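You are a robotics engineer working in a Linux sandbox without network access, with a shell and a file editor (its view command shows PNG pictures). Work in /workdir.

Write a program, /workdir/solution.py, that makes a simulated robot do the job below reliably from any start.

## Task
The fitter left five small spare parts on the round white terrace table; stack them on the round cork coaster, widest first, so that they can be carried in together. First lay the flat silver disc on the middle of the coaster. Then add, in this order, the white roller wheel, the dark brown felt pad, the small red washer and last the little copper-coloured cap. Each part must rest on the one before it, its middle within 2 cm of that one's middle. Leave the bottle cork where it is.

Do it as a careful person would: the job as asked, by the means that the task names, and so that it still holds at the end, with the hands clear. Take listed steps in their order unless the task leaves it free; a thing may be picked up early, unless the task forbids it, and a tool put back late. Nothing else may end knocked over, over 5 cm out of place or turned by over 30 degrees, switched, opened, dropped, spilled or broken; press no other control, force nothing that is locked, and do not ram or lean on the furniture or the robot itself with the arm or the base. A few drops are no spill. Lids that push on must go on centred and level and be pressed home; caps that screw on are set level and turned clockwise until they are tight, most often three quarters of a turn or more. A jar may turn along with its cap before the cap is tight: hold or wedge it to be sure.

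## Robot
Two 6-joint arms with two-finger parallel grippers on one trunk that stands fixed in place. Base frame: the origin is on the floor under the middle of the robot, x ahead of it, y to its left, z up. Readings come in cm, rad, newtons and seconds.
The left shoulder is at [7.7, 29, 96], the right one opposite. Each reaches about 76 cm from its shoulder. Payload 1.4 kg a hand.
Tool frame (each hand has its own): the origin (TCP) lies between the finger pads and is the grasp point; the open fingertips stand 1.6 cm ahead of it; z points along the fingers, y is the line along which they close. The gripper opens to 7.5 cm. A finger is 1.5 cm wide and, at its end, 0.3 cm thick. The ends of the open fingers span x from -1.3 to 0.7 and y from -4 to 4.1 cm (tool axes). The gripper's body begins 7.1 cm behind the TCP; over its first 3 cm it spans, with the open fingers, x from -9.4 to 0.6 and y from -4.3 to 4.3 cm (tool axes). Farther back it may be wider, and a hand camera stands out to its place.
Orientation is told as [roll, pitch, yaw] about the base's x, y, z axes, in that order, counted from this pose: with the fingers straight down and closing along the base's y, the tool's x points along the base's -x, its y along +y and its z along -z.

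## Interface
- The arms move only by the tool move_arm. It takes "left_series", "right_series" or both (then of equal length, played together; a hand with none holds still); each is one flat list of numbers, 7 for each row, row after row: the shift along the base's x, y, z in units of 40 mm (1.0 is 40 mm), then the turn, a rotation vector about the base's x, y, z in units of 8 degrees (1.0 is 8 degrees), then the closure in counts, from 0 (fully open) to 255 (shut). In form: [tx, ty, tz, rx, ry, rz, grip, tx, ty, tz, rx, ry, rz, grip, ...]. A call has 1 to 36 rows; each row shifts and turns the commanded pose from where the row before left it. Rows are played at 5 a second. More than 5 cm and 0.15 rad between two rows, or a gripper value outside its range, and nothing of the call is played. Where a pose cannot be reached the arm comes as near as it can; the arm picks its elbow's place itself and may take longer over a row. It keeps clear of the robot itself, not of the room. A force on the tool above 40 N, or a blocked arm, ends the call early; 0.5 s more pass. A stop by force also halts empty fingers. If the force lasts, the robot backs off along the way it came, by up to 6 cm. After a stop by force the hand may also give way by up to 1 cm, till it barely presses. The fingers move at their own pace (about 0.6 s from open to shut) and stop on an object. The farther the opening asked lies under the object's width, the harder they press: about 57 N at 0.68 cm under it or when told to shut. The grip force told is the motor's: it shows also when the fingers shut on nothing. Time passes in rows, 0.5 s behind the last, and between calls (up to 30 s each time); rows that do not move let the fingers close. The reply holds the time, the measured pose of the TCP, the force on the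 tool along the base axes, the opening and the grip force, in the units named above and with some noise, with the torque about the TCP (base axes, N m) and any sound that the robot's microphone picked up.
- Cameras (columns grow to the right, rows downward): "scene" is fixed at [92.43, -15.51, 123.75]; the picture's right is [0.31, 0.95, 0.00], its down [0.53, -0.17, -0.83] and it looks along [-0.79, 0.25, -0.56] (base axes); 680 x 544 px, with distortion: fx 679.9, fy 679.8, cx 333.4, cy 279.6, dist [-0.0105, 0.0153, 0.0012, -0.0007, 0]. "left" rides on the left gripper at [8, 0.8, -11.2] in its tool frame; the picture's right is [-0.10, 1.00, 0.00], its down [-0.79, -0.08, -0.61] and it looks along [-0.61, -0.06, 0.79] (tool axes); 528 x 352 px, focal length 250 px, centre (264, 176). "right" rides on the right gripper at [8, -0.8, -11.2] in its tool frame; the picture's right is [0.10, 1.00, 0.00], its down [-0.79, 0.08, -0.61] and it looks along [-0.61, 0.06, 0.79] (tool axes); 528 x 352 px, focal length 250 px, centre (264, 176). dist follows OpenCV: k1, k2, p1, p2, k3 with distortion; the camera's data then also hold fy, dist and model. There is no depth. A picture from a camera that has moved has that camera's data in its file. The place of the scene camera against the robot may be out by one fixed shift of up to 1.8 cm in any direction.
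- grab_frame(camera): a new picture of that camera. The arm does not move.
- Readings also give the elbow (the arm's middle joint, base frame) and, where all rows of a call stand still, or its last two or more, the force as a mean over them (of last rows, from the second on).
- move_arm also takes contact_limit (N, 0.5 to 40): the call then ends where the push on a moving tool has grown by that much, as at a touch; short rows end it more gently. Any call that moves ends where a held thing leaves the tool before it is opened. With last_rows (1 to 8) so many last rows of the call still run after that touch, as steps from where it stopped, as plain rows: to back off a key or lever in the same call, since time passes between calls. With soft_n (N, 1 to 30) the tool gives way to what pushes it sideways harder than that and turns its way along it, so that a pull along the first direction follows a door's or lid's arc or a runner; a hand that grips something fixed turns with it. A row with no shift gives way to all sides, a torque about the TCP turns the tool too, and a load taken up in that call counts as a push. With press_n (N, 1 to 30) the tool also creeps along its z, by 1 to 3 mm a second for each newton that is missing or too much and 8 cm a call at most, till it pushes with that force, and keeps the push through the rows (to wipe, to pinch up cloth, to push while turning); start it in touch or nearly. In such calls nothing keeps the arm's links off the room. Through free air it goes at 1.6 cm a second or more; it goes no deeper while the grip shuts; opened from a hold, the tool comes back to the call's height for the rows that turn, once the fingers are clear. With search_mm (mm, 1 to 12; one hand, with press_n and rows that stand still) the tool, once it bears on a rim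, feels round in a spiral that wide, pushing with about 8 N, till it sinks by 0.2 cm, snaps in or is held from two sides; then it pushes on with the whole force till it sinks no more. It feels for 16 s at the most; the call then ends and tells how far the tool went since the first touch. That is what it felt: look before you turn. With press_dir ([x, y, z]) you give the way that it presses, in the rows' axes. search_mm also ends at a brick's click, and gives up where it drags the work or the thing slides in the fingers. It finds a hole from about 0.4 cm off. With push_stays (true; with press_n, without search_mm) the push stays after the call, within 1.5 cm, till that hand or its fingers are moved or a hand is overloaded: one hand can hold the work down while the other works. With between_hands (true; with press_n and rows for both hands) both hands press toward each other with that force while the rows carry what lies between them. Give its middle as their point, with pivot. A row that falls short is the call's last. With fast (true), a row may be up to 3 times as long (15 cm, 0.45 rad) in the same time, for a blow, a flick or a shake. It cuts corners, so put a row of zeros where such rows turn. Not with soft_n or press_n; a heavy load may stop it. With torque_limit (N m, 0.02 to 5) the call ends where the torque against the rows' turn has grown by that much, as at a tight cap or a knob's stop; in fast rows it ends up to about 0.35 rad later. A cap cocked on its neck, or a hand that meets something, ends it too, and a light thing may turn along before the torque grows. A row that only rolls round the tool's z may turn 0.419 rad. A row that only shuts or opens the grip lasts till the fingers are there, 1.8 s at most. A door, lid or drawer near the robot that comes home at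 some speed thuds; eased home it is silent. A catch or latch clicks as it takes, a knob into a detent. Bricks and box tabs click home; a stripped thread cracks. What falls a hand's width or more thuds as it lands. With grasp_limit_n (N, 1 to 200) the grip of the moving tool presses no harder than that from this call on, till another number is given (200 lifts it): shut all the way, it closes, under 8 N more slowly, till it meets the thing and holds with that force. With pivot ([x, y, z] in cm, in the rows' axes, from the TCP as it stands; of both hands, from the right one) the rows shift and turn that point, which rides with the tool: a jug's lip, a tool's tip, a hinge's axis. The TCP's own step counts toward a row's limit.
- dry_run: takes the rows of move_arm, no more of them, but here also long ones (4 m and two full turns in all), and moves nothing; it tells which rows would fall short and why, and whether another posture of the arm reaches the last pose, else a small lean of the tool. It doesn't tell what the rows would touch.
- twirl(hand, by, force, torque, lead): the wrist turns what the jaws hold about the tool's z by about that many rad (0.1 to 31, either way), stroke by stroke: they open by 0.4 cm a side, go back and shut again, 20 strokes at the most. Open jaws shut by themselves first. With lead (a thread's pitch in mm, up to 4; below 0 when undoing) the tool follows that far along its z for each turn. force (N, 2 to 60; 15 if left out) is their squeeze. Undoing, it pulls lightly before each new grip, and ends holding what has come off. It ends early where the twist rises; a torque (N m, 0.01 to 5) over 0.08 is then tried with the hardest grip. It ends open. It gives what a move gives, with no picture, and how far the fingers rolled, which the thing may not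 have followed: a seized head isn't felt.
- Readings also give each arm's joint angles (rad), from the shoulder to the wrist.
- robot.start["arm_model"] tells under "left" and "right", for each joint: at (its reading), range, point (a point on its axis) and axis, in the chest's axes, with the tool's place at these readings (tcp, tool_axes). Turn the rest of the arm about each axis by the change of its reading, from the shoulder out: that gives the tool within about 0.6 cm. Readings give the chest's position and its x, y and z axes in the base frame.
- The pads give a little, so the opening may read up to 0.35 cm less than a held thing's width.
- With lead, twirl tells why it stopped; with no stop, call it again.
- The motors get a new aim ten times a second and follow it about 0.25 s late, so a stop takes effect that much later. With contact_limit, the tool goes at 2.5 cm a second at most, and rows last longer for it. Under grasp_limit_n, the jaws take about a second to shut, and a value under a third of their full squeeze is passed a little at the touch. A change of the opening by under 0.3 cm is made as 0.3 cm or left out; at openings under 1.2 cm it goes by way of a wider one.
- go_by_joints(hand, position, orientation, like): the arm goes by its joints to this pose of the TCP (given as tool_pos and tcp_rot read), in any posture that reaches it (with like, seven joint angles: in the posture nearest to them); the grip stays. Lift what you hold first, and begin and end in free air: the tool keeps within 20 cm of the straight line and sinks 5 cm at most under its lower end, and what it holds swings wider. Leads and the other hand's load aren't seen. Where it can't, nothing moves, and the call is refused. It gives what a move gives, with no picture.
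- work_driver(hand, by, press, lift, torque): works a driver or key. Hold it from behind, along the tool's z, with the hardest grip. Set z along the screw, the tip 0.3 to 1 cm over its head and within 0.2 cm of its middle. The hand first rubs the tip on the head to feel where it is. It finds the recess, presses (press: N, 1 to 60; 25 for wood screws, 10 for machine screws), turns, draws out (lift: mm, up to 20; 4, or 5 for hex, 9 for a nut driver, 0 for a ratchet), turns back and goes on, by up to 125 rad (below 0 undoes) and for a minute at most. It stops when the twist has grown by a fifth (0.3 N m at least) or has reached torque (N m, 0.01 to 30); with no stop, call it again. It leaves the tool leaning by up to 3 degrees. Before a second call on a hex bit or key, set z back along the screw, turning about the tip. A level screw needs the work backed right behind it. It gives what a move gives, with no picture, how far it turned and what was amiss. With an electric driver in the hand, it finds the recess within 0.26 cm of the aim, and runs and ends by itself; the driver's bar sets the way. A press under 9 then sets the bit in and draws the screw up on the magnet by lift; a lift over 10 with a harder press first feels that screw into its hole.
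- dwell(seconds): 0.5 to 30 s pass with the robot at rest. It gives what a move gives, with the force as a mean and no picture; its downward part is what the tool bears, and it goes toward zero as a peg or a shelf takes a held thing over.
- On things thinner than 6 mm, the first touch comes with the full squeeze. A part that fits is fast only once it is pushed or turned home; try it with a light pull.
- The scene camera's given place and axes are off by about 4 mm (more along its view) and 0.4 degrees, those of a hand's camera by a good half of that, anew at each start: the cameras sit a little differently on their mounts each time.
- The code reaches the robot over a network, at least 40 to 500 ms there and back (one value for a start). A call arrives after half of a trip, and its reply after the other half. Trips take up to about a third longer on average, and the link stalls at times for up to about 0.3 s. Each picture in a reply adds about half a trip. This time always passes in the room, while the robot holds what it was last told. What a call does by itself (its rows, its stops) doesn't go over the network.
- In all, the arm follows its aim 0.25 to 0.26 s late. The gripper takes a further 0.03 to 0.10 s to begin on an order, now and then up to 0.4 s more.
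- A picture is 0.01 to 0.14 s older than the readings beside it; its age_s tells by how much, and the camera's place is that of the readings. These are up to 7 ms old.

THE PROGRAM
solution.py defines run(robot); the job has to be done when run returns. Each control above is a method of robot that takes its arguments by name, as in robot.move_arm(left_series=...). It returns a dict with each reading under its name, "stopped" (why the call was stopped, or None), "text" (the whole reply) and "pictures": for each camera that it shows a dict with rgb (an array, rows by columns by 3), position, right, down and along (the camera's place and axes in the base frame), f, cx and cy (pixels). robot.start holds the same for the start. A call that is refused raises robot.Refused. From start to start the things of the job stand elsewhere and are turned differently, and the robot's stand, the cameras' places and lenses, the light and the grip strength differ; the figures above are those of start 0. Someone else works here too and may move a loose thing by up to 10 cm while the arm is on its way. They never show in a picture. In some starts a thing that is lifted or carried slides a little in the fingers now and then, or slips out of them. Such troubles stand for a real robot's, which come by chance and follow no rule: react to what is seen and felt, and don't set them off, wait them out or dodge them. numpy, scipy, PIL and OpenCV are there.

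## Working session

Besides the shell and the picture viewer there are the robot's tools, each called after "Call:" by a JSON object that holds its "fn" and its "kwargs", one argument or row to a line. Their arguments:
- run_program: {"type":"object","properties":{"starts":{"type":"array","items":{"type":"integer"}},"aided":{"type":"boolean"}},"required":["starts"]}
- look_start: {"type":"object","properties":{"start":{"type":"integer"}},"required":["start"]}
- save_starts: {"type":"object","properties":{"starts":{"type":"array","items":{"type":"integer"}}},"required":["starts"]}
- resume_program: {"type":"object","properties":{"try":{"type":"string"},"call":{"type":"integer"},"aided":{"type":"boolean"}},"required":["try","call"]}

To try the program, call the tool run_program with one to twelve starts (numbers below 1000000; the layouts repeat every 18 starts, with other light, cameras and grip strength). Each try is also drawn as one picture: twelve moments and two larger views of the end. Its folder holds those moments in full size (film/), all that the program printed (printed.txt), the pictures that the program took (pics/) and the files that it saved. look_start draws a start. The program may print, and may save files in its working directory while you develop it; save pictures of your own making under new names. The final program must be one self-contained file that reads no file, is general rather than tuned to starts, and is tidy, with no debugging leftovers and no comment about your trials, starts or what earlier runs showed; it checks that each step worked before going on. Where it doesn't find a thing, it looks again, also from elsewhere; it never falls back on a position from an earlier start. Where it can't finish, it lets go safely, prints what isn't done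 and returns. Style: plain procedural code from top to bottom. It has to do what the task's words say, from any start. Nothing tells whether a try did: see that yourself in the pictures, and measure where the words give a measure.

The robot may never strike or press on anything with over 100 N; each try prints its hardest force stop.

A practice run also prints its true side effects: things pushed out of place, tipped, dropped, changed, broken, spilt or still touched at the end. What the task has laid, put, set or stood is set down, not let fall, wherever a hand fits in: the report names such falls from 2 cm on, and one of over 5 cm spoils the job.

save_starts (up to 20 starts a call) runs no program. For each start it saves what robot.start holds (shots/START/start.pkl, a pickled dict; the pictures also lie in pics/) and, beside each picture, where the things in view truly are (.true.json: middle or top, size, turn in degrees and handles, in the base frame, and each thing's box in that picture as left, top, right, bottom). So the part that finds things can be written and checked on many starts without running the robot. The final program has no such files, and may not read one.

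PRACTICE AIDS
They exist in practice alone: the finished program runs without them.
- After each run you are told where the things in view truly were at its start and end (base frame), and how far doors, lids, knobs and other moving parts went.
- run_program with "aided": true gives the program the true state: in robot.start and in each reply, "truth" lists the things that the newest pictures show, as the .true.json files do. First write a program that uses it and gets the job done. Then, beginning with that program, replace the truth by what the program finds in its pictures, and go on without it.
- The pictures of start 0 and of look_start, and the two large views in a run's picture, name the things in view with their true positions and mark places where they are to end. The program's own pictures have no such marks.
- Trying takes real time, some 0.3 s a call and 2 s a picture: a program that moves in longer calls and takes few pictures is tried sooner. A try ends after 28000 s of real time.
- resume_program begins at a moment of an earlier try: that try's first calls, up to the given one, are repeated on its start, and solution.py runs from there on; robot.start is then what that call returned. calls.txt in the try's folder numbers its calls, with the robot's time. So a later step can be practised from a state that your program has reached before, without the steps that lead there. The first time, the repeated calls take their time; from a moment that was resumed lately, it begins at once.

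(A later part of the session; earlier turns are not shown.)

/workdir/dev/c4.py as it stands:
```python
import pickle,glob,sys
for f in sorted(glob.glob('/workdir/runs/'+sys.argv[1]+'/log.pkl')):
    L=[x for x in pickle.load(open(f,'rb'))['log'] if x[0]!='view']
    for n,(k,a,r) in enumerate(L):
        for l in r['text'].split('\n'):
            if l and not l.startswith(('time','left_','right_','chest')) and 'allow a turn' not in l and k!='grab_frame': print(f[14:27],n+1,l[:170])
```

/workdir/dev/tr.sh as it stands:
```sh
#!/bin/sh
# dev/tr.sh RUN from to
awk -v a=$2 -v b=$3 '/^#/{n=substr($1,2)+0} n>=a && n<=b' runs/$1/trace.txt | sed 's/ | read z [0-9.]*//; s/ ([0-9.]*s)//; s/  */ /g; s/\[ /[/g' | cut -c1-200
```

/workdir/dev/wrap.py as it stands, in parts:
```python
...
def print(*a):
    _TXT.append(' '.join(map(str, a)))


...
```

Call:
{"fn": "run_program", "kwargs": {
  "starts": [26,27,28,29,30,31],
  "aided": true
}}

```text
start 26: the program ran to its end; ended at 614 s after 411 calls; force stops 1, the hardest at 40 N; side effects: none; picture: runs/014_start26/film.png
truly, at the start (base frame, cm): shower screen middle [44.0, 11.0, 73.9], turned -175.0 degrees; cork coaster middle [45.2, -4.0, 73.9], turned -175.0 degrees; door roller middle [44.4, -19.1, 74.3], turned -175.0 degrees; felt pad middle [34.2, 7.2, 73.9], turned -175.0 degrees; tap washer middle [34.9, -12.8, 73.9], turned -175.0 degrees; pipe cap middle [56.4, -6.1, 74.4], turned -175.0 degrees; far terrace table middle [58.1, -2.9, 36.6], turned -175.0 degrees; cork middle [59.2, 9.2, 75.7], turned -175.0 degrees
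truly, at the end (base frame, cm): shower screen middle [45.1, -3.9, 74.3], turned 172.0 degrees; cork coaster middle [45.2, -4.0, 73.9], turned -175.0 degrees; door roller middle [47.3, -11.3, 74.3], turned -165.0 degrees; felt pad middle [45.6, -4.3, 74.7], turned 165.0 degrees; tap washer middle [44.6, -5.2, 75.1], turned 145.0 degrees; pipe cap middle [56.4, -6.1, 74.4], turned -175.0 degrees
FAULT #22 disc at 0.0 from the stack
Setback: the disc has slipped out
Setback: the roller has moved
Setback: the fingers missed the washer
FAULT #158 washer at 8.1 from the stack
Setback: the washer has slipped out
   STOP #185 stopped in row 3 (right hand): the force on the tool passed its limit at 40 N (the readings are from after the stop); the commanded pose is now the measured one
Setback: the right arm was stopped: stopped in row 3 (right hand): the force on the tool passed its limit at 40 N (the readings are from after the stop); the commanded pose is now the measured one
Setback: the washer does not lie on the middle of the pad
Setback: the fingers missed the washer
Setback: the fingers missed the washer
Setback: the fingers missed the washer
Setback: the washer is not where it was
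Setback: the washer is not where it was
Setback: the washer is not to be seen
Setback: the washer 
['** stacked disc [-0.06  0.09  0.02] roller [0.28 0.44 0.03] pad [-0.07 -0.07  0.  ]']

start 27: the program ran to its end; ended at 309 s after 197 calls; force stops 0; side effects: none; picture: runs/014_start27/film.png
truly, at the start (base frame, cm): shower screen middle [42.5, 9.3, 73.9], turned -178.0 degrees; cork coaster middle [43.0, -5.7, 73.9], turned -178.0 degrees; door roller middle [41.4, -20.7, 74.3], turned -178.0 degrees; felt pad middle [32.6, 6.0, 73.9], turned -178.0 degrees; tap washer middle [32.2, -14.0, 73.9], turned -178.0 degrees; pipe cap middle [54.0, -8.4, 74.4], turned -178.0 degrees; cork middle [57.6, 6.8, 75.7], turned -178.0 degrees; far terrace table middle [56.0, -5.3, 36.6], turned -178.0 degrees
truly, at the end (base frame, cm): shower screen middle [43.0, -5.8, 74.3], turned 167.0 degrees; cork coaster middle [42.9, -5.6, 73.9], turned -178.0 degrees; door roller middle [43.1, -5.5, 75.1], turned 170.0 degrees; felt pad middle [43.1, -5.6, 75.9], turned 162.0 degrees; tap washer middle [43.0, -5.6, 76.2], turned -176.0 degrees; pipe cap middle [42.8, -5.8, 77.1], turned -170.0 degrees
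FAULT #23 disc at 4.0 from the stack
#24 SLID? disc 0.13 [0.4  0.75 0.  ] near 0.04
Setback: the disc has slipped out
FAULT #81 roller at 4.0 from the stack
#82 SLID? roller 0.13 [-0.86 -0.82  0.  ] near 0.00
Setback: the roller has slipped out
All five parts are stacked on the coaster.
['** stacked disc [ 0.15 -0.02  0.  ] roller [0.09 0.15 0.05] pad [-0.12 -0.15 -0.01] washer [-0.05  0.04  0.01] cap [-0.25 -0.2  -0.  ]']

start 28: the program ran to its end; ended at 615 s after 340 calls; force stops 0; side effects: none; picture: runs/014_start28/film.png
truly, at the start (base frame, cm): shower screen middle [48.6, 16.5, 73.9], turned 175.0 degrees; cork coaster middle [47.4, 1.6, 73.9], turned 175.0 degrees; door roller middle [44.1, -13.2, 74.3], turned 175.0 degrees; felt pad middle [38.4, 14.4, 73.9], turned 175.0 degrees; tap washer middle [35.7, -5.5, 73.9], turned 175.0 degrees; pipe cap middle [58.1, -2.3, 74.4], turned 175.0 degrees; cork middle [63.3, 12.3, 75.7], turned 175.0 degrees
truly, at the end (base frame, cm): shower screen middle [47.4, 1.4, 74.3], turned 156.0 degrees; cork coaster middle [47.4, 1.6, 73.9], turned 175.0 degrees; door roller middle [47.5, 1.6, 75.1], turned -170.0 degrees; felt pad middle [47.2, 1.8, 75.9], turned 167.0 degrees; tap washer middle [43.9, -1.1, 74.3], turned -174.0 degrees; pipe cap middle [58.1, -2.3, 74.4], turned 175.0 degrees
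FAULT #111 washer at 4.3 from the stack
Setback: the washer has slipped out
Setback: the washer is not where it was
Setback: the washer is not where it was
Setback: the washer is not to be seen
Setback: the washer is not where it was
Setback: the washer is not where it was
Setback: the washer is not to be seen
Setback: the washer is not where it was
Setback: the washer is not where it was
Setback: the washer is not to be seen
Setback: the washer is not where it was
Setback: the washer is not where it was
Setback: the washer is not to be seen
Setback: the washer is not where it was
Setback: the washer is not where it was
Setback: the washer is not to be seen
Setback: the washer is not where it was
Setback: the washer is not where it was
Setback: the washer is not to be seen
Setback: the washer is not where it was
Not stacked: washer, cap
['** stacked disc [ 0.09 -0.21  0.05] roller [-0.02  0.23 -0.01] pad [-0.24  0.18 -0.  ]']

start 29: the program ran to its end; ended at 798 s after 424 calls; force stops 0; side effects: pipe cap tipped; picture: runs/014_start29/film.png
truly, at the start (base frame, cm): shower screen middle [50.6, 13.6, 73.9], turned 177.0 degrees; cork coaster middle [49.7, -1.4, 73.9], turned 177.0 degrees; door roller middle [46.9, -16.3, 74.3], turned 177.0 degrees; felt pad middle [40.4, 11.2, 73.9], turned 177.0 degrees; tap washer middle [38.3, -8.8, 73.9], turned 177.0 degrees; pipe cap middle [60.5, -5.0, 74.4], turned 177.0 degrees; far terrace table middle [62.7, -2.2, 36.6], turned 177.0 degrees; cork middle [65.4, 9.7, 75.7], turned 177.0 degrees
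truly, at the end (base frame, cm): shower screen middle [49.9, -1.5, 74.3], turned 159.0 degrees; cork coaster middle [49.9, -1.2, 73.9], turned 175.0 degrees; door roller middle [49.7, -1.4, 75.1], turned -170.0 degrees; felt pad middle [49.6, -1.3, 75.9], turned 162.0 degrees; tap washer middle [49.5, -1.4, 76.3], turned -177.0 degrees; pipe cap middle [49.4, -1.4, 77.4], turned 144.0 degrees
FAULT #80 pad at 4.1 from the stack
Setback: the pad has slipped out
Setback: the pad is not where it was
Setback: the pad is not where it was
Setback: the pad is not where it was
Setback: the pad is not to be seen
FAULT #195 cap at 0.6 from the stack
Setback: the cap has slipped out
#218 SLID? cap 0.46 [ 0.41 -0.1   0.  ] near 0.31
#220 SLID? cap 0.46 [ 0.35 -0.33  0.  ] near 0.43
#223 SLID? cap 0.47 [ 0.35 -0.35  0.  ] near 0.29
Setback: the cap is not where it was
Setback: the cap is not to be seen
Setback: the cap is not to be seen
Setback: the cap is not to be seen
Setback: the cap is not to be seen
Setback: the cap is not to be seen
Setback: the cap is not to be seen
Setback: the cap is not to be seen
Setback: the cap is not to be seen
Setback: the cap is not where it was
Setback: the cap is not to be seen
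All five parts are stacked on the coaster.
['** stacked disc [ 0.01 -0.27  0.16] roller [-0.31  0.31 -0.06] pad [-0.29  0.22 -0.06] washer [-0.18  0.05  0.03] cap [ 0.4  -0.36  0.01]']

start 30: the program ran to its end; ended at 274 s after 208 calls; force stops 0; side effects: pipe cap tipped; picture: runs/014_start30/film.png
truly, at the start (base frame, cm): shower screen middle [46.0, 15.7, 73.9], turned -176.0 degrees; cork coaster middle [47.1, 0.7, 73.9], turned -176.0 degrees; door roller middle [46.3, -14.4, 74.3], turned -176.0 degrees; felt pad middle [36.2, 11.9, 73.9], turned -176.0 degrees; tap washer middle [36.8, -8.1, 73.9], turned -176.0 degrees; pipe cap middle [58.3, -1.4, 74.4], turned -176.0 degrees; cork middle [61.2, 13.8, 75.7], turned -176.0 degrees; far terrace table middle [60.1, 1.7, 36.6], turned -176.0 degrees
truly, at the end (base frame, cm): shower screen middle [47.4, 0.6, 74.3], turned 169.0 degrees; cork coaster middle [47.1, 0.7, 73.9], turned -176.0 degrees; door roller middle [47.5, 0.9, 75.1], turned -166.0 degrees; felt pad middle [46.8, 1.2, 75.9], turned -179.0 degrees; tap washer middle [46.8, 1.3, 76.2], turned -162.0 degrees; pipe cap middle [46.8, 1.3, 77.1], turned 9.0 degrees
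FAULT #55 roller at 0.5 from the stack
Setback: the roller has slipped out
   STOP #126 stopped in row 5 (left hand): the held thing left the tool; the commanded pose is now the measured one
Setback: the left arm was stopped: stopped in row 5 (left hand): the held thing left the tool; the commanded pose is now the measured one
FAULT #175 cap at 0.6 from the stack
Setback: the cap has slipped out
All five parts are stacked on the coaster.
['** stacked disc [ 0.36 -0.    0.07] roller [-0.28  0.35 -0.02] pad [-0.46  0.13 -0.02] washer [-0.02  0.04  0.04] cap [ 0.    0.04 -0.  ]']

start 31: the program ran to its end; ended at 863 s after 609 calls; force stops 0; side effects: none; picture: runs/014_start31/film.png
truly, at the start (base frame, cm): shower screen middle [38.8, 25.0, 73.9], turned -179.0 degrees; cork coaster middle [39.1, 10.0, 73.9], turned -179.0 degrees; door roller middle [37.4, -5.1, 74.3], turned -179.0 degrees; felt pad middle [28.8, 21.7, 73.9], turned -179.0 degrees; tap washer middle [28.3, 1.7, 73.9], turned -179.0 degrees; pipe cap middle [50.2, 7.2, 74.4], turned -179.0 degrees; cork middle [53.8, 22.3, 75.7], turned -179.0 degrees; far terrace table middle [52.1, 10.2, 36.6], turned -179.0 degrees
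truly, at the end (base frame, cm): shower screen middle [39.2, 9.9, 74.3], turned 158.0 degrees; cork coaster middle [39.1, 10.0, 73.9], turned -179.0 degrees; door roller middle [39.5, 9.7, 75.1], turned -161.0 degrees; felt pad middle [20.6, 22.7, 73.9], turned -180.0 degrees; tap washer middle [28.3, 1.7, 73.9], turned -179.0 degrees; pipe cap middle [50.2, 7.2, 74.4], turned -179.0 degrees; cork middle [53.8, 22.3, 75.7], turned -179.0 degrees
FAULT #22 disc at 2.0 from the stack
Setback: the disc has slipped out
Setback: the pad is not where it was
Setback: the hand does not come to rest where the pad is to be held
Setback: the hand does not come to rest where the pad is to be held
Setback: the hand does not come to rest where the pad is to be held
Setback: the hand does not come to rest where the pad is to be held
Setback: the hand does not come to rest where the pad is to be held
Setback: the hand does not come to rest where the pad is to be held
Setback: the hand does not come to rest where the pad is to be held
Setback: the hand does not come to rest where the pad is to be held
Setback: the hand does not come to rest where the pad is to be held
   STOP #397 stopped in row 21 (right hand): the arm was blocked (arm near the robot's body); the commanded pose is now the measured one
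Setback: the right arm was stopped: stopped
['** stacked disc [ 0.12 -0.16  0.03] roller [ 0.21 -0.1   0.01]']
```

```bash
cd /workdir && dev/tr.sh 014_start26 33 42 | grep -v " cmd " | cut -c1-170; dev/tr.sh 014_start26 181 186 | cut -c1-170; echo; grep -A16 "pad is not where" runs/014_start31/trace.txt | head -18 | sed 's/ | read z [0-9.]*//; s/ ([0-9.]*s)//; s/  */ /g' | cut -c1-170; grep "^== pad" runs/014_start31/trace.txt | cut -c9-32 | tr '\n' ';'; python3 dev/c4.py '014_start31' | cut -c1-200 | head -8
```

```text
#33 look right z 73.49 coaster 0.94 pad 0.91 cork 0.97 disc 0.91 | h 6.20 roll 0.2 miss [0.15 -0.16 -5.79]
#35 look right z 73.51 coaster 0.94 pad 0.67 cork 0.58 cap 0.59 disc 0.92 | h 3.05 roll 0.1 miss [-0.35 -0.09 -2.65]
#38 look right z 73.51 coaster 0.95 disc 0.93 | h 0.91 roll 0.1 miss [0.26 0.04 -0.5 ]
#41 look right z 73.50 coaster 0.95 disc 0.87 | h 0.55 roll -0.0 miss [-0.23 0.09 -0.15]
#181 look right z 73.73 coaster 0.95 cap 0.89 disc 0.94 pad 0.96 | h 4.62 roll 0.3 miss [-0.51 0.23 -2.37] held 0.77 [-0.06 0.02 0. ] near 0.77
#182 248s r cmd [-0.47 -0.09 -1.28] got [-0.39 0.08 -1.08] tip [44.16 -3.41] h 3.57 roll 0.1 tilt 9.4 w 1.92 F [-1. -1. 1.] g 10 miss [-0.17 -0.1 -1.29]
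#183 250s r cmd [-0.08 -0.17 -0.74] got [-0.04 -0.07 -0.59] tip [44.12 -3.49] h 2.99 roll -0.0 tilt 9.1 w 1.92 F [-1. -1. 1.] g 9 miss [-0.09 -0.06 -0.71]
#184 look right z 73.74 coaster 0.94 cap 0.91 disc 0.95 pad 0.96 | h 3.02 roll 0.2 miss [-0.1 -0.1 -0.74] held 0.84 [0.04 0.04 0. ] near 0.84
 STOP #185 stopped in row 3 (right hand): the force on the tool passed its limit at 40 N (the readings are from after the stop); the commanded pose is now the measured on
#185 251s r cmd [-0.04 -0.16 -0.46] got [-0.18 0. -0.61] tip [43.91 -3.46] h 2.42 roll 0.4 tilt 8.6 w 1.92 F [-2. -1. 1.] g 10 miss [0.03 -0.22 -0.17]
Setback: the right arm was stopped: stopped in row 3 (right hand): the force on the tool passed its limit at 40 N (the readings are from after the stop); the commanded po
#186 254s r cmd [-7.03 -5.42 1.11] got [-7.31 -5.51 0.57] tip [36.61 -8.98] h 3.04 roll 0.0 tilt 8.1 w 1.92 F [2. 3. -2.] g 9 miss [0.3 -0.08 -3.16]

Setback: the pad is not where it was
#88 131s l cmd [ 0.16 -0.2 0.17] got [-0.02 -0.05 0.04] tip [27.65 22.02] h 2.63 roll 0.1 tilt 1.0 w 4.49 F [-0. 0. 1.] g 0 miss [-0.29 -0.12 -2.64]
#89 133s l cmd [ 0.27 -0.09 3.37] got [-0.06 -0.07 2.84] tip [27.56 21.96] h 5.44 roll 0.1 tilt 0.9 w 4.49 F [ 1. -0. -2.] g 0 miss [-0.23 -0.03 -5.45]
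#90 136s l cmd [-2.02 20.27 19.48] got [-1.77 20.08 19.74] tip [25.88 40.65] h 24.79 roll 0.5 tilt 9.5 w 4.49 F [-2. -2. -2.] g 0
#91 look scene z 73.71 coaster 0.98 washer 0.89 cap 0.85 cork 0.84 disc 0.92 roller 0.83 pad 0.98
== pad: left tilt 0 swing 0 at [19.5 22.91 73.71] level -0.00 tip_shift [-0.03 0.09 -0.02]
#92 139s l cmd [ -6.76 -19.13 -19.18] got [ -4. -11.72 -11.45] tip [21.66 29.8 ] h 13.53 roll 0.7 tilt 3.9 w 7.51 F [1. 0. 1.] g 0
#93 look left z 73.72 coaster 0.73 washer 0.81 cork 0.59 pad 0.97 | h 13.62 roll 0.6 miss [ -1.95 -7.39 -13.65]
#94 141s l cmd [ -2.88 -7.58 -11.67] got [-0.11 -0.02 -0.24] tip [21.58 29.92] h 13.40 roll 0.6 tilt 3.4 w 5.71 F [-1. 1. 1.] g 0
#95 look left z 73.73 coaster 0.91 washer 0.83 disc 0.93 roller 0.89 pad 0.97 | h 13.35 roll 0.7 miss [ -1.75 -7.44 -13.37]
#96 143s l cmd [-2.69 -7.61 -6.91] got [ 0.02 -0.05 0. ] tip [21.57 29.9 ] h 13.35 roll 0.6 tilt 3.5 w 4.49 F [0. 0. 1.] g 0
#97 144s l cmd [-2.7 -7.56 -6.91] got [0. 0. 0.] tip [21.57 29.9 ] h 13.35 roll 0.6 tilt 3.5 w 4.49 F [-0. 0. 1.] g 0
#98 look left z 73.75 coaster 0.88 washer 0.83 disc 0.90 roller 0.87 pad 0.97 | h 13.31 roll 0.7 miss [ -1.72 -7.44 -13.34]
#99 146s l cmd [-2.67 -7.62 -6.9 ] got [ 0.02 -0.05 0. ] tip [21.56 29.89] h 13.31 roll 0.6 tilt 3.6 w 4.49 F [0. 1. 1.] g 0
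#100 147s l cmd [-2.69 -7.57 -6.9 ] got [0. 0. 0.] tip [21.56 29.89] h 13.31 roll 0.6 tilt 3.6 w 4.49 F [ 0. -1. 1.] g 0
#101 look left z 73.76 coaster 0.87 washer 0.82 disc 0.89 roller 0.87 pad 0.97 | h 13.29 roll 0.6 miss [ -1.72 -7.43 -13.32]
#102 148s l cmd [-2.67 -7.62 -6.89] got [ 0.02 -0.05 0. ] tip [21.55 29.89] h 13.29 roll 0.6 tilt 3.6 w 4.49 F [0. 1. 1.] g 0
--
left tilt 0 swing 0 at [;left tilt 0 swing 0 at [;left tilt 0 swing 30 at ;left tilt 0 swing -30 at;right tilt 24 swing 0 at;right tilt 21 swing 0 at;left tilt 0 swing 0 at [;left tilt 0 swing 60 at ;left tilt 0 swing -60 at;left tilt 0 swing 30 at ;left tilt 0 swing -30 at;right tilt 24 swing -30 ;right tilt 24 swing 30 a;left tilt 0 swing 0 at [;left tilt 0 swing 30 at ;left tilt 0 swing -30 at;right tilt 24 swing 0 at;left tilt 0 swing 0 at [;left tilt 0 swing 60 at ;Traceback (most recent call last):
  File "/workdir/dev/c4.py", line 5, in <module>
    for l in r['text'].split('\n'):
             ~^^^^^^^^
TypeError: 'NoneType' object is not subscriptable
```

```bash
cd /workdir && dev/tr.sh 014_start26 42 66 | grep -v " cmd " | cut -c1-170; cat dev/c4.py; python3 - <<'E'
import pickle,re
L=[x for x in pickle.load(open('runs/014_start31/log.pkl','rb'))['log'] if x[0] not in('view','world')]
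seen=set()
for i,(k,a,r) in enumerate(L):
    if k=='move_arm':
        for l in r['text'].split('\n'):
            if not re.match(r'(time|left_|right_|chest)',l):
                key=re.sub(r'[\d.,\- ]+','',l)
                if key not in seen: seen.add(key); print(i+1,l[:260])
print(L[91][2]['left_joint angles'],L[91][2]['left_elbow'],L[91][2]['left_tool_pos'])
import numpy as np
m=pickle.load(open('runs/014_start31/log.pkl','rb'))['start']['arm_model']['left']; print(np.round(m['range'],2).tolist(), np.round(m['point'],1).tolist())
E
```

```text
#45 look right z 73.50 coaster 0.95 disc 0.92 | h 0.47 roll 0.0 miss [0.05 0.09 -0.06]
#48 look right z 73.50 coaster 0.96 cap 0.88 | h 1.99 roll 0.2 miss [-1.13 0.29 -1.62] held 0.82 [-0.1 -0.02 0. ] near 0.82
#50 look right z 73.51 coaster 0.95 pad 0.68 | h 1.58 roll -0.2 miss [0.34 0.28 -1.16] held 0.95 [0.02 -0.02 0. ] near 0.95
#53 look right z 73.51 coaster 0.95 cap 0.71 | h 1.23 roll 0.1 miss [-0.16 0.04 -0.82] held 0.92 [-0.02 0. 0. ] near 0.92
#56 look right z 73.50 coaster 0.95 cap 0.76 | h 0.92 roll 0.1 miss [-0.28 -0.09 -0.5 ] held 0.94 [0.02 0.02 0. ] near 0.94
#59 look right z 73.50 coaster 0.95 cap 0.57 | h 0.45 roll 0.1 miss [0.1 -0.09 -0.04] held 0.91 [0.05 0.05 0. ] near 0.91
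#63 look right z 73.50 coaster 0.96 pad 0.96 disc 0.92 | h 3.03 roll -0.1 miss [0.3 0.08 -2.65]
** stacked disc [-0.04 0.07 0. ]
== roller: right tilt 9 swing 0 at [43.33 -19.04 73.51] level 0.01 tip_shift [-0. 0.24 0.13]
#65 look right z 73.51 coaster 0.98 cap 0.88 roller 0.76 disc 0.93 | h 6.85 roll 0.1 miss [-0.41 -0.67 -6.53]
import pickle,glob,sys
for f in sorted(glob.glob('/workdir/runs/'+sys.argv[1]+'/log.pkl')):
    L=[x for x in pickle.load(open(f,'rb'))['log'] if x[0]!='view']
    for n,(k,a,r) in enumerate(L):
        for l in r['text'].split('\n'):
            if l and not l.startswith(('time','left_','right_','chest')) and 'allow a turn' not in l and k!='grab_frame': print(f[14:27],n+1,l[:170])
1 left joints allow a turn about the tool's z of: [2.094, -2.094]
2 right joints allow a turn about the tool's z of: [2.094, -2.094]
92 left hand out of reach, approached as far as the arm can: row 8 (row 8: the arm would meet the robot's body; short by 3.2 cm and 0.122 rad)
190 right hand out of reach, approached as far as the arm can: row 3 (row 3: the arm would meet the robot's body; short by 2.7 cm and 0.052 rad)
397 stops so far: 1
397 stopped in row 21 (right hand): the arm was blocked (arm near the robot's body); the commanded pose is now the measured one
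[0.007, -0.265, 0.0, 2.398, 0.895, 1.548, 0.007] [1.1, 30.01, 121.5] [23.34, 29.47, 89.13]
[[-2.58, 3.02], [-1.54, 2.06], [0.0, 0.0], [0.03, 3.05], [-1.54, 1.54], [0.03, 3.11], [-2.06, 2.06]] [[6.0, 30.0, -4.1], [8.0, 29.6, 0.0], [8.0, 29.6, 0.0], [12.7, 28.5, 26.0], [36.3, 23.2, 18.8], [40.2, 22.4, 11.4], [36.4, 23.3, 7.8]]
```

```bash
cd /workdir && dev/tr.sh 014_start26 66 96 | grep -v " cmd " | cut -c1-150 | sed -n '1,7p;14,18p'; python3 dev/zoom.py coaster 014_start26:65,67,71,90; cat > solution.py <<'E'
import numpy as np
from scipy.spatial.transform import Rotation as R
def run(robot):
    s=robot.start; p0=np.array(s['left_tool_pos']); r0=R.from_euler('xyz',s['left_tcp_rot']); first=2
    for b in (0,-35,-60):
      for swing in (0,45,-45):
        out=[]
        for tilt in (0,-12,-24):
            o=''
            for rad in (11,13,15,17,19,21):
                if swing and tilt==-24: continue
                u=np.array([np.cos(np.radians(b)),np.sin(np.radians(b)),0]); base=np.array([6,30,73.7+1.6])
                rot=R.from_euler('xyz',[0,-tilt,b+swing],degrees=True); p,r=p0,r0; rows=[]
                for q in (base+26*u+[0,0,6],base+rad*u+[0,0,6],base+rad*u):
                    rows+=[*((q-p)/4),*(np.degrees((rot*r.inv()).as_rotvec())/8),0]; p,r=q,rot
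                rep=robot.dry_run(left_series=[float(x) for x in rows]); t=rep['text']
                bad='short' in t
                if first==2 and bad or first==1 and not bad: print(list(rep),t[:400]); first-=1
                import re
                o+=(re.search(r'rows? (\d)',t)[1]+('b' if 'body' in t else 'o') if bad else '..')+' '
            out.append('t%d %s'%(tilt,o))
        print(b,swing,' | '.join(out))
E
```

```text
#67 look right z 73.50 coaster 0.97 roller 0.78 disc 0.90 | h 3.58 roll 0.5 miss [0.91 -7.34 -3.29]
Setback: the roller has moved
== roller: right tilt 9 swing 0 at [46.72 -25.81 73.51] level 0.00 tip_shift [-0. 0.24 0.13]
#71 look right z 73.52 coaster 0.80 cork 0.93 cap 0.88 roller 0.69 disc 0.69 | h 7.33 roll 0.3 miss [-0.25 -0.37 -7.03]
#73 look right z 73.55 cap 0.90 roller 0.83 | h 2.58 roll 0.0 miss [-0.23 0.04 -2.27]
#76 look right z 73.56 cap 0.87 roller 0.62 | h 0.78 roll 0.1 miss [-0.04 0.08 -0.47]
#79 look right z 73.59 cap 0.66 roller 0.69 | h 0.29 roll 0.1 miss [0.21 0.07 0.03]
```

View /workdir/pics/m.png

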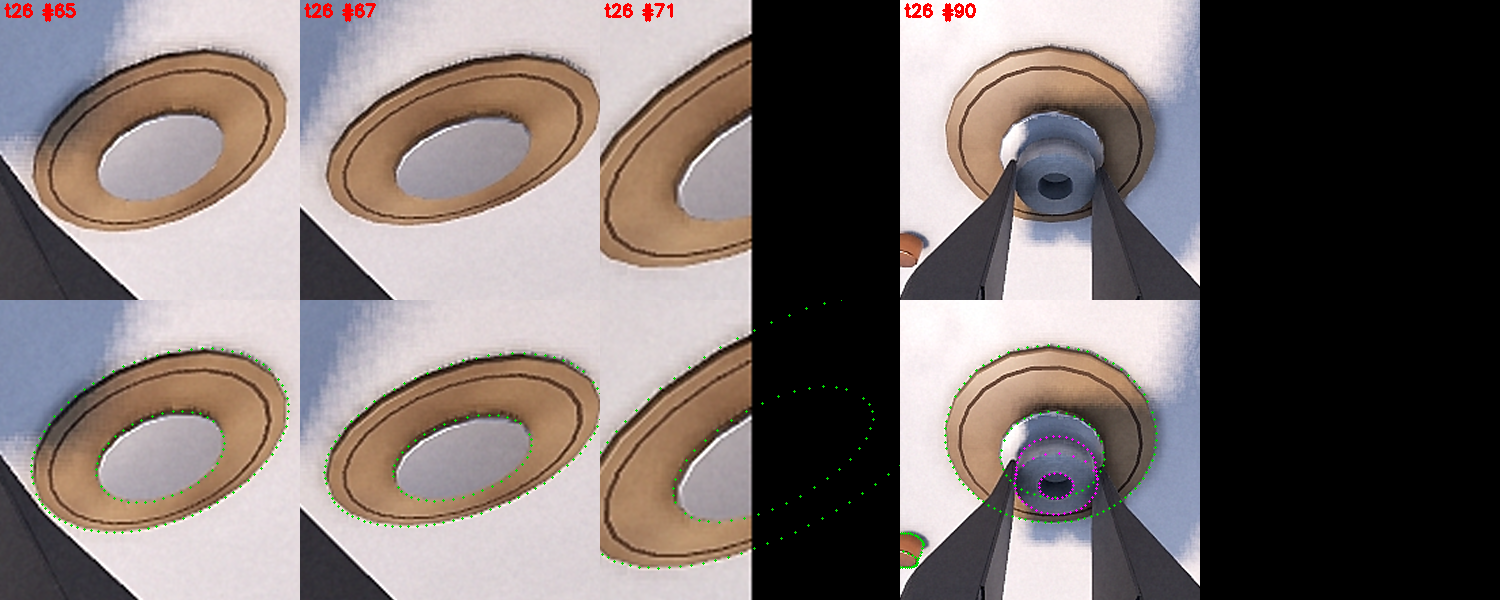

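Call:
{"fn": "run_program", "kwargs": {
  "starts": [31],
  "aided": true
}}

```text
start 31: the program ran to its end; ended at 33 s after 126 calls; force stops 0; side effects: none; picture: runs/015_start31/film.png
truly, at the start (base frame, cm): shower screen middle [38.8, 25.0, 73.9], turned -179.0 degrees; cork coaster middle [39.1, 10.0, 73.9], turned -179.0 degrees; door roller middle [37.4, -5.1, 74.3], turned -179.0 degrees; felt pad middle [28.8, 21.7, 73.9], turned -179.0 degrees; tap washer middle [28.3, 1.7, 73.9], turned -179.0 degrees; pipe cap middle [50.2, 7.2, 74.4], turned -179.0 degrees; cork middle [53.8, 22.3, 75.7], turned -179.0 degrees; far terrace table middle [52.1, 10.2, 36.6], turned -179.0 degrees
truly, at the end (base frame, cm): shower screen middle [38.8, 25.0, 73.9], turned -179.0 degrees; cork coaster middle [39.1, 10.0, 73.9], turned -179.0 degrees; door roller middle [37.4, -5.1, 74.3], turned -179.0 degrees; felt pad middle [28.8, 21.7, 73.9], turned -179.0 degrees; tap washer middle [28.3, 1.7, 73.9], turned -179.0 degrees; pipe cap middle [50.2, 7.2, 74.4], turned -179.0 degrees; cork middle [53.8, 22.3, 75.7], turned -179.0 degrees; far terrace table middle [52.1, 10.2, 36.6], turned -179.0 degrees
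['stopped', 'text', 'left hand would fall short', 'truth', 'pictures'] left hand would fall short: row 2, 3 (row 2: the arm would meet the robot's body; short by 5.5 cm and 0.0 rad; no clear posture reaches the last pose from here; it does with the tool turned by [0.0, 0.262, 0.0] rad about the base axes)
['stopped', 'text', 'every row is in reach', 'truth', 'pictures'] every row is in reach
0 0 t0 2b 2b 2b .. .. ..  | t-12 2b 2b .. .. .. ..  | t-24 2b .. .. .. .. .. 
0 45 t0 2b 2b 3b .. .. ..  | t-12 2b 2b .. .. .. ..  | t-24 
0 -45 t0 2b 2b 3b .. .. ..  | t-12 2b 2b .. .. .. ..  | t-24 
-35 0 t0 2b 2b 2b 2b .. ..  | t-12 2b 2b 2b .. .. ..  | t-24 2b 2b 2b .. .. .. 
-35 45 t0 2b 2b 3b .. .. ..  | t-12 2b 2b .. .. .. ..  | t-24 
-35 -45 t0 2b 2b 2b 2b 2b ..  | t-12 2b 2b 2b 2b 2b ..  | t-24 
-60 0 t0 1o 1o 1o 1o 1o 1o  | t-12 1o 1o 1o 1o 1o 1o  | t-24 1o 1o 1o 1o 1o 1o 
-60 45 t0 1o 1o 1o 1o 1o 1o  | t-12 1o 1o 1o 1o 1o 1o  | t-24 
-60 -45 t0 1o 1o 1o 1o 1o 1o  | t-12 1o 1o 1o 1o 1o 1o  | t-24
```

```bash
cd /workdir && wc -l src/*.py && cat src/p0_head.py src/p1_filter.py
```

```text
  123 src/p0_head.py
  157 src/p1_filter.py
  199 src/p2_vision.py
  156 src/p3_track.py
  115 src/p4_motion.py
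   85 src/p5_plan.py
  271 src/p6_job.py
 1106 total
"""Stack five small round parts on the cork coaster, widest first.

The things are upright cylinders of known size, found by their outlines and colours.  One Kalman
filter holds their places together with the errors of the cameras and of the arms' readings, so
that every picture also tells where the fingertips truly are.  Lengths are in cm, angles in rad.
"""
import cv2
import numpy as np
from scipy.spatial.transform import Rotation

# Radius, height and radius of the hole.
SHAPES = {
    'coaster': (4.77, 0.4, 0.0),
    'cork': (1.1, 4.0, 0.0),
    'roller': (1.77, 1.2, 0.74),
    'pad': (1.35, 0.36, 0.0),
    'cap': (0.89, 1.4, 0.0),
    'washer': (0.98, 0.38, 0.4),
    'disc': (2.34, 0.4, 0.0),
}
BEVEL = 0.06
# Least and most of a thing's red over green, green over blue and brightness, as log ratios to the table's.
COLOURS = {
    'coaster': ([0.06, 0.07, -1.2], [0.40, 0.50, 0.2]),
    'cork': ([-0.03, -0.03, -1.9], [0.33, 0.45, 0.2]),
    'roller': ([-0.12, -0.12, -0.35], [0.15, 0.18, 0.7]),
    'pad': ([0.10, -0.10, -1.9], [0.50, 0.40, -0.3]),
    'cap': ([0.22, 0.14, -1.8], [0.70, 0.65, 0.1]),
    'washer': ([0.30, -0.30, -2.0], [1.20, 0.25, -0.4]),
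    'disc': ([-0.30, -0.35, -1.3], [0.10, 0.12, 0.5]),
}
ORDER = ['disc', 'roller', 'pad', 'washer', 'cap']

USUAL_TABLE_HEIGHT = 74.0  # a first guess, which the pictures correct
SEARCH_RADIUS = 31.0       # round the coaster
TRAVEL_HEIGHT = 8.0        # of an empty hand over the table
GRIP_FORCE = 12            # N
MOST_MISFIT = 30           # chi square beyond which a picture's worst sighting is left out
MOST_LAG = 1.5             # a tool that stays this far over its command rests on something
MOST_OFF_CENTRE = 0.8      # a part that lies farther off the one under it is laid again
ATTEMPTS = 20

HANDS = ('left', 'right')
OTHER_HAND = {'left': 'right', 'right': 'left'}
JOINTS = [0, 1, 3, 4, 5, 6]  # the readings that belong to moving joints
UP = np.array([0.0, 0.0, 1.0])
FINGERS_DOWN = np.diag([-1.0, 1.0, -1.0])
FULL_OPENING = 7.5
SHOULDER_SLACK = 0.016       # the turn of its command that the shoulder's friction swallows
# Place and rotation vector of each hand's camera in its tool frame.
MOUNTS = {'left': ([7.98, 0.70, -11.21], [-0.4962, -0.5475, 1.6016]),
          'right': ([7.98, -0.78, -11.21], [-0.5333, -0.4838, 1.4153])}
# Corners of a finger in the tool frame, with y counted outward from its gripping face.
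FINGERTIP = [0.65, 0, 1.6]
FINGER = [FINGERTIP, [0.65, 0.2, 1.6], [0, 0, 1.6], [-5.5, 0, -5.5], [0.65, 0, -6.2], [0.65, 2.4, -6.2]]
# Balls (x, y, z, radius) that stand for a finger's lower end and for the hand's camera.
FINGER_BALLS = [[0.5, 0.1, 1.3, 0.3], [0.0, 0.1, 1.3, 0.3], [-1.3, 0.2, -0.3, 0.3],
                [0.5, 0.6, -0.3, 0.3], [-2.8, 0.4, -2.3, 0.3], [0.5, 1.1, -2.3, 0.3]]
CAMERA_BALL = [8.6, 0.0, -12.0, 2.3]


class Setback(Exception):
    """A step did not work."""


def turn(vector):
    return Rotation.from_rotvec(vector).as_matrix()


def turn_vector(matrix):
    return Rotation.from_matrix(matrix).as_rotvec()


def orientation(angles):
    """The tool's axes for a roll, pitch and yaw."""
    return Rotation.from_euler('xyz', angles).as_matrix() @ FINGERS_DOWN


def length(vector):
    return float(np.linalg.norm(vector))


# ---------------------------------------------------------------- arm geometry

def make_arm(start, hand):
    """An arm's geometry in the base frame, and what it was last told."""
    model = start['arm_model'][hand]
    chest = np.array(start['chest position'])
    axes = np.array(model['axis'])[JOINTS]
    return {'grip': 0.0, 'parked': False,
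            'command': (np.array(start[hand + '_tool_pos']), orientation(start[hand + '_tcp_rot'])),
            'at': np.array(model['at'])[JOINTS],
            'range': np.array(model['range'])[JOINTS],
            'points': np.array(model['point'])[JOINTS] + chest,
            'axes': axes / np.linalg.norm(axes, axis=1, keepdims=True),
            'tcp': np.array(model['tcp']) + chest,
            'tool': Rotation.from_matrix(np.array(model['tool_axes']).T).as_matrix(),
            'mount': (np.array(MOUNTS[hand][0]), turn(MOUNTS[hand][1]))}


def forward(arm, joints):
    """The tool's place and axes at these joint angles, and each joint's point and axis."""
    rot, shift, points, axes = np.eye(3), np.zeros(3), [], []
    for point, axis, step in zip(arm['points'], arm['axes'], turn(arm['axes'] * (joints - arm['at'])[:, None])):
        points.append(rot @ point + shift)
        axes.append(rot @ axis)
        shift = shift + rot @ (point - step @ point)
        rot = rot @ step
    return rot @ arm['tcp'] + shift, rot @ arm['tool'], np.array(points), np.array(axes)


def inverse(arm, pos, rot):
    """The joint angles for a tool pose, and whether they reach it."""
    joints = arm['at'].copy()
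    for _ in range(25):
        now, now_rot, points, axes = forward(arm, joints)
        miss = np.r_[pos - now, turn_vector(rot @ now_rot.T)]
        if np.abs(miss).max() < 1e-4:
            return joints, bool(np.all((joints > arm['range'][:, 0] + 0.1) & (joints < arm['range'][:, 1] - 0.1)))
        step = np.linalg.lstsq(np.vstack([np.cross(axes, now - points).T, axes.T]), miss, rcond=None)[0]
        joints = joints + step * min(1.0, 0.3 / np.abs(step).max())
        joints[2] = max(joints[2], 0.4)
    return joints, False


# ---------------------------------------------------------------- the filter

def make_world(start):
    """All that the program knows, with nothing found yet.

    The filter's state x holds the table's height, the scene camera's error, each arm's errors (see
    error_map), a jitter that is new in every picture, and each thing's place over the table.
    """
    arm_spread = np.r_[[0.4] * 3, [0.06] * 3, [0.006] * 6, [0.01] * 3, [0.3] * 3, [0.004] * 2]
    spreads = {'table': [3.0], 'scene': [1.0] * 3 + [0.007] * 3, 'left': arm_spread, 'right': arm_spread,
               'jitter': [0.04] * 3 + [0.002] * 3, **{name: [10.0] * 3 for name in SHAPES}}
    ends = np.cumsum([len(s) for s in spreads.values()])
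    slots = {name: slice(end - len(s), end) for (name, s), end in zip(spreads.items(), ends)}
    x = np.zeros(ends[-1])
    x[slots['table']] = USUAL_TABLE_HEIGHT
    return {'x': x, 'cov': np.diag(np.concatenate(list(spreads.values())) ** 2), 'slots': slots,
            'spreads': spreads, 'known': [], 'stack': ['coaster'], 'held': None, 'tried': [],
            'arms': {hand: make_arm(start, hand) for hand in HANDS}}


def reset(world, name, value, spread):
    """Give one part of the state a new value that is tied to nothing else."""
    slot = world['slots'][name]
    world['x'][slot] = value
    world['cov'][slot, :] = world['cov'][:, slot] = 0
    world['cov'][slot, slot] = np.eye(slot.stop - slot.start) * np.square(spread)


def loosen(world, name, spreads):
    """Add doubt to the first numbers of one part of the state."""
    first = world['slots'][name].start + np.arange(len(spreads))
    world['cov'][first, first] += np.square(spreads)


def loosen_stack(world, spread):
    """Allow that any part of the stack has slid on the one under it, with those over it riding along."""
    for level in range(1, len(world['stack'])):
        for axis in (0, 1):
            riders = [world['slots'][name].start + axis for name in world['stack'][level:]]
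            world['cov'][np.ix_(riders, riders)] += spread ** 2


def remember(world, name, place, spread):
    """Note a thing's place anew; its level over the table is known far better than where on that level it is."""
    level = 0.0 if name == 'coaster' else place[2] - table_height(world)
    reset(world, name, [*place[:2], level], [spread, spread, 0.02])
    if name not in world['known']:
        world['known'].append(name)


def forget(world, name):
    if name in world['known']:
        world['known'].remove(name)


def table_height(world):
    return world['x'][world['slots']['table']][0]


def foot(world, name):
    """The middle of a thing's underside."""
    return world['x'][world['slots'][name]] + table_height(world) * UP


def top_of(world, name):
    return foot(world, name) + SHAPES[name][1] * UP


def off_centre(world, name, below):
    """How far a part lies off the middle of another's top; endless if it is not at that height."""
    miss = foot(world, name) - top_of(world, below)
    return length(miss[:2]) if abs(miss[2]) < 0.25 else np.inf


def covered(world, name):
    return any(off_centre(world, other, name) < SHAPES[name][0] for other in world['known'])


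def on_stack(world, place):
    """Whether a place is higher than the coaster's top."""
    return place[2] > table_height(world) + SHAPES['coaster'][1] + 0.2


def error_map(world, hand, pos, rot, joints):
    """The matrix that takes the state to the error (shift and turn, tool axes) of a reading.

    The error is made of a fixed part at the tool, an offset in each joint, sag under gravity in
    the three pitch joints, and a shift and lean of the arm's foot.
    """
    _, _, points, axes = forward(world['arms'][hand], joints)
    by_joint = np.vstack([np.cross(axes, pos - points).T, axes.T])
    loads = np.sum(np.cross((pos + points[3]) / 2 - points, -UP) * axes, axis=1) / 40
    leans = np.vstack([np.cross(np.eye(3)[:2], pos - points[0]).T, np.eye(3)[:, :2]])
    in_base = np.hstack([by_joint, (by_joint * loads)[:, 1:4], np.eye(6)[:, :3], leans])
    rows = np.zeros((6, len(world['x'])))
    rows[:, world['slots'][hand]] = np.hstack([np.eye(6), np.kron(np.eye(2), rot.T) @ in_base])
    rows[:, world['slots']['jitter']] = np.eye(6)
    return rows


def corrected(world, pos, rot, rows):
    error = rows @ world['x']
    return pos + rot @ error[:3], rot @ turn(error[3:])


def aim_view(world, view):
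    """Set the view's camera to where the filter now has it."""
    pos, rot = corrected(world, *view['frame'], view['rows'])
    view['pivot'], view['eye'], view['axes'] = pos, pos + rot @ view['mount'][0], rot @ view['mount'][1]


def shift_slopes(world, view, name, points, directions):
    """How the state moves a thing's points against the camera, along one direction for each."""
    rot = view['frame'][1]
    half_turned = rot @ turn(view['rows'][3:] @ world['x'] / 2)
    slopes = -np.c_[directions @ rot, np.cross(points - view['pivot'], directions) @ half_turned] @ view['rows']
    slopes[:, world['slots'][name]] += directions
    slopes[:, world['slots']['table']] += directions[:, 2:]
    return slopes


def edge_terms(world, view, name, edges):
    """A thing's edge points as measurements: misses (pixels) and their slopes to the state."""
    offsets, pixels, normals = edges
    points = foot(world, name) + offsets
    seen = (points - view['eye']) @ view['axes']
    flat = normals * view['focal'] / seen[:, 2:]
    directions = np.c_[flat, -np.sum(flat * seen[:, :2], axis=1) / seen[:, 2]] @ view['axes'].T
    misses = np.sum((pixels - project(view, points)) * normals, axis=1)
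    return misses, shift_slopes(world, view, name, points, directions)


def absorb(world, view, prior, sightings):
    """Set the filter to a prior state updated with the things' edge points; returns how badly they fit it.

    One thing's points share a small shift and a swelling by blur; a point that strays from the rest counts less.
    """
    before, known = prior[0], np.linalg.inv(prior[1])
    world['x'] = before
    for _ in range(6):
        aim_view(world, view)
        info, pull = known.copy(), known @ (before - world['x'])
        cost = (before - world['x']) @ pull
        for name, edges in sightings.items():
            misses, slopes = edge_terms(world, view, name, edges)
            shared = np.c_[0.3 * edges[2], np.full(len(misses), 0.6)] * (2 if name == 'disc' else 1)
            stray = misses - shared @ np.linalg.lstsq(shared, misses, rcond=None)[0]
            weights = np.linalg.inv(np.diag(0.4 + 1.5 * stray ** 2) + shared @ shared.T)
            info += slopes.T @ weights @ slopes
            pull += slopes.T @ weights @ misses
            cost += misses @ weights @ misses - np.sum(stray ** 2 / (0.4 + 1.5 * stray ** 2))
        world['x'] = world['x'] + np.linalg.solve(info, pull)
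    world['cov'] = np.linalg.inv(info)
    aim_view(world, view)
    return cost
```

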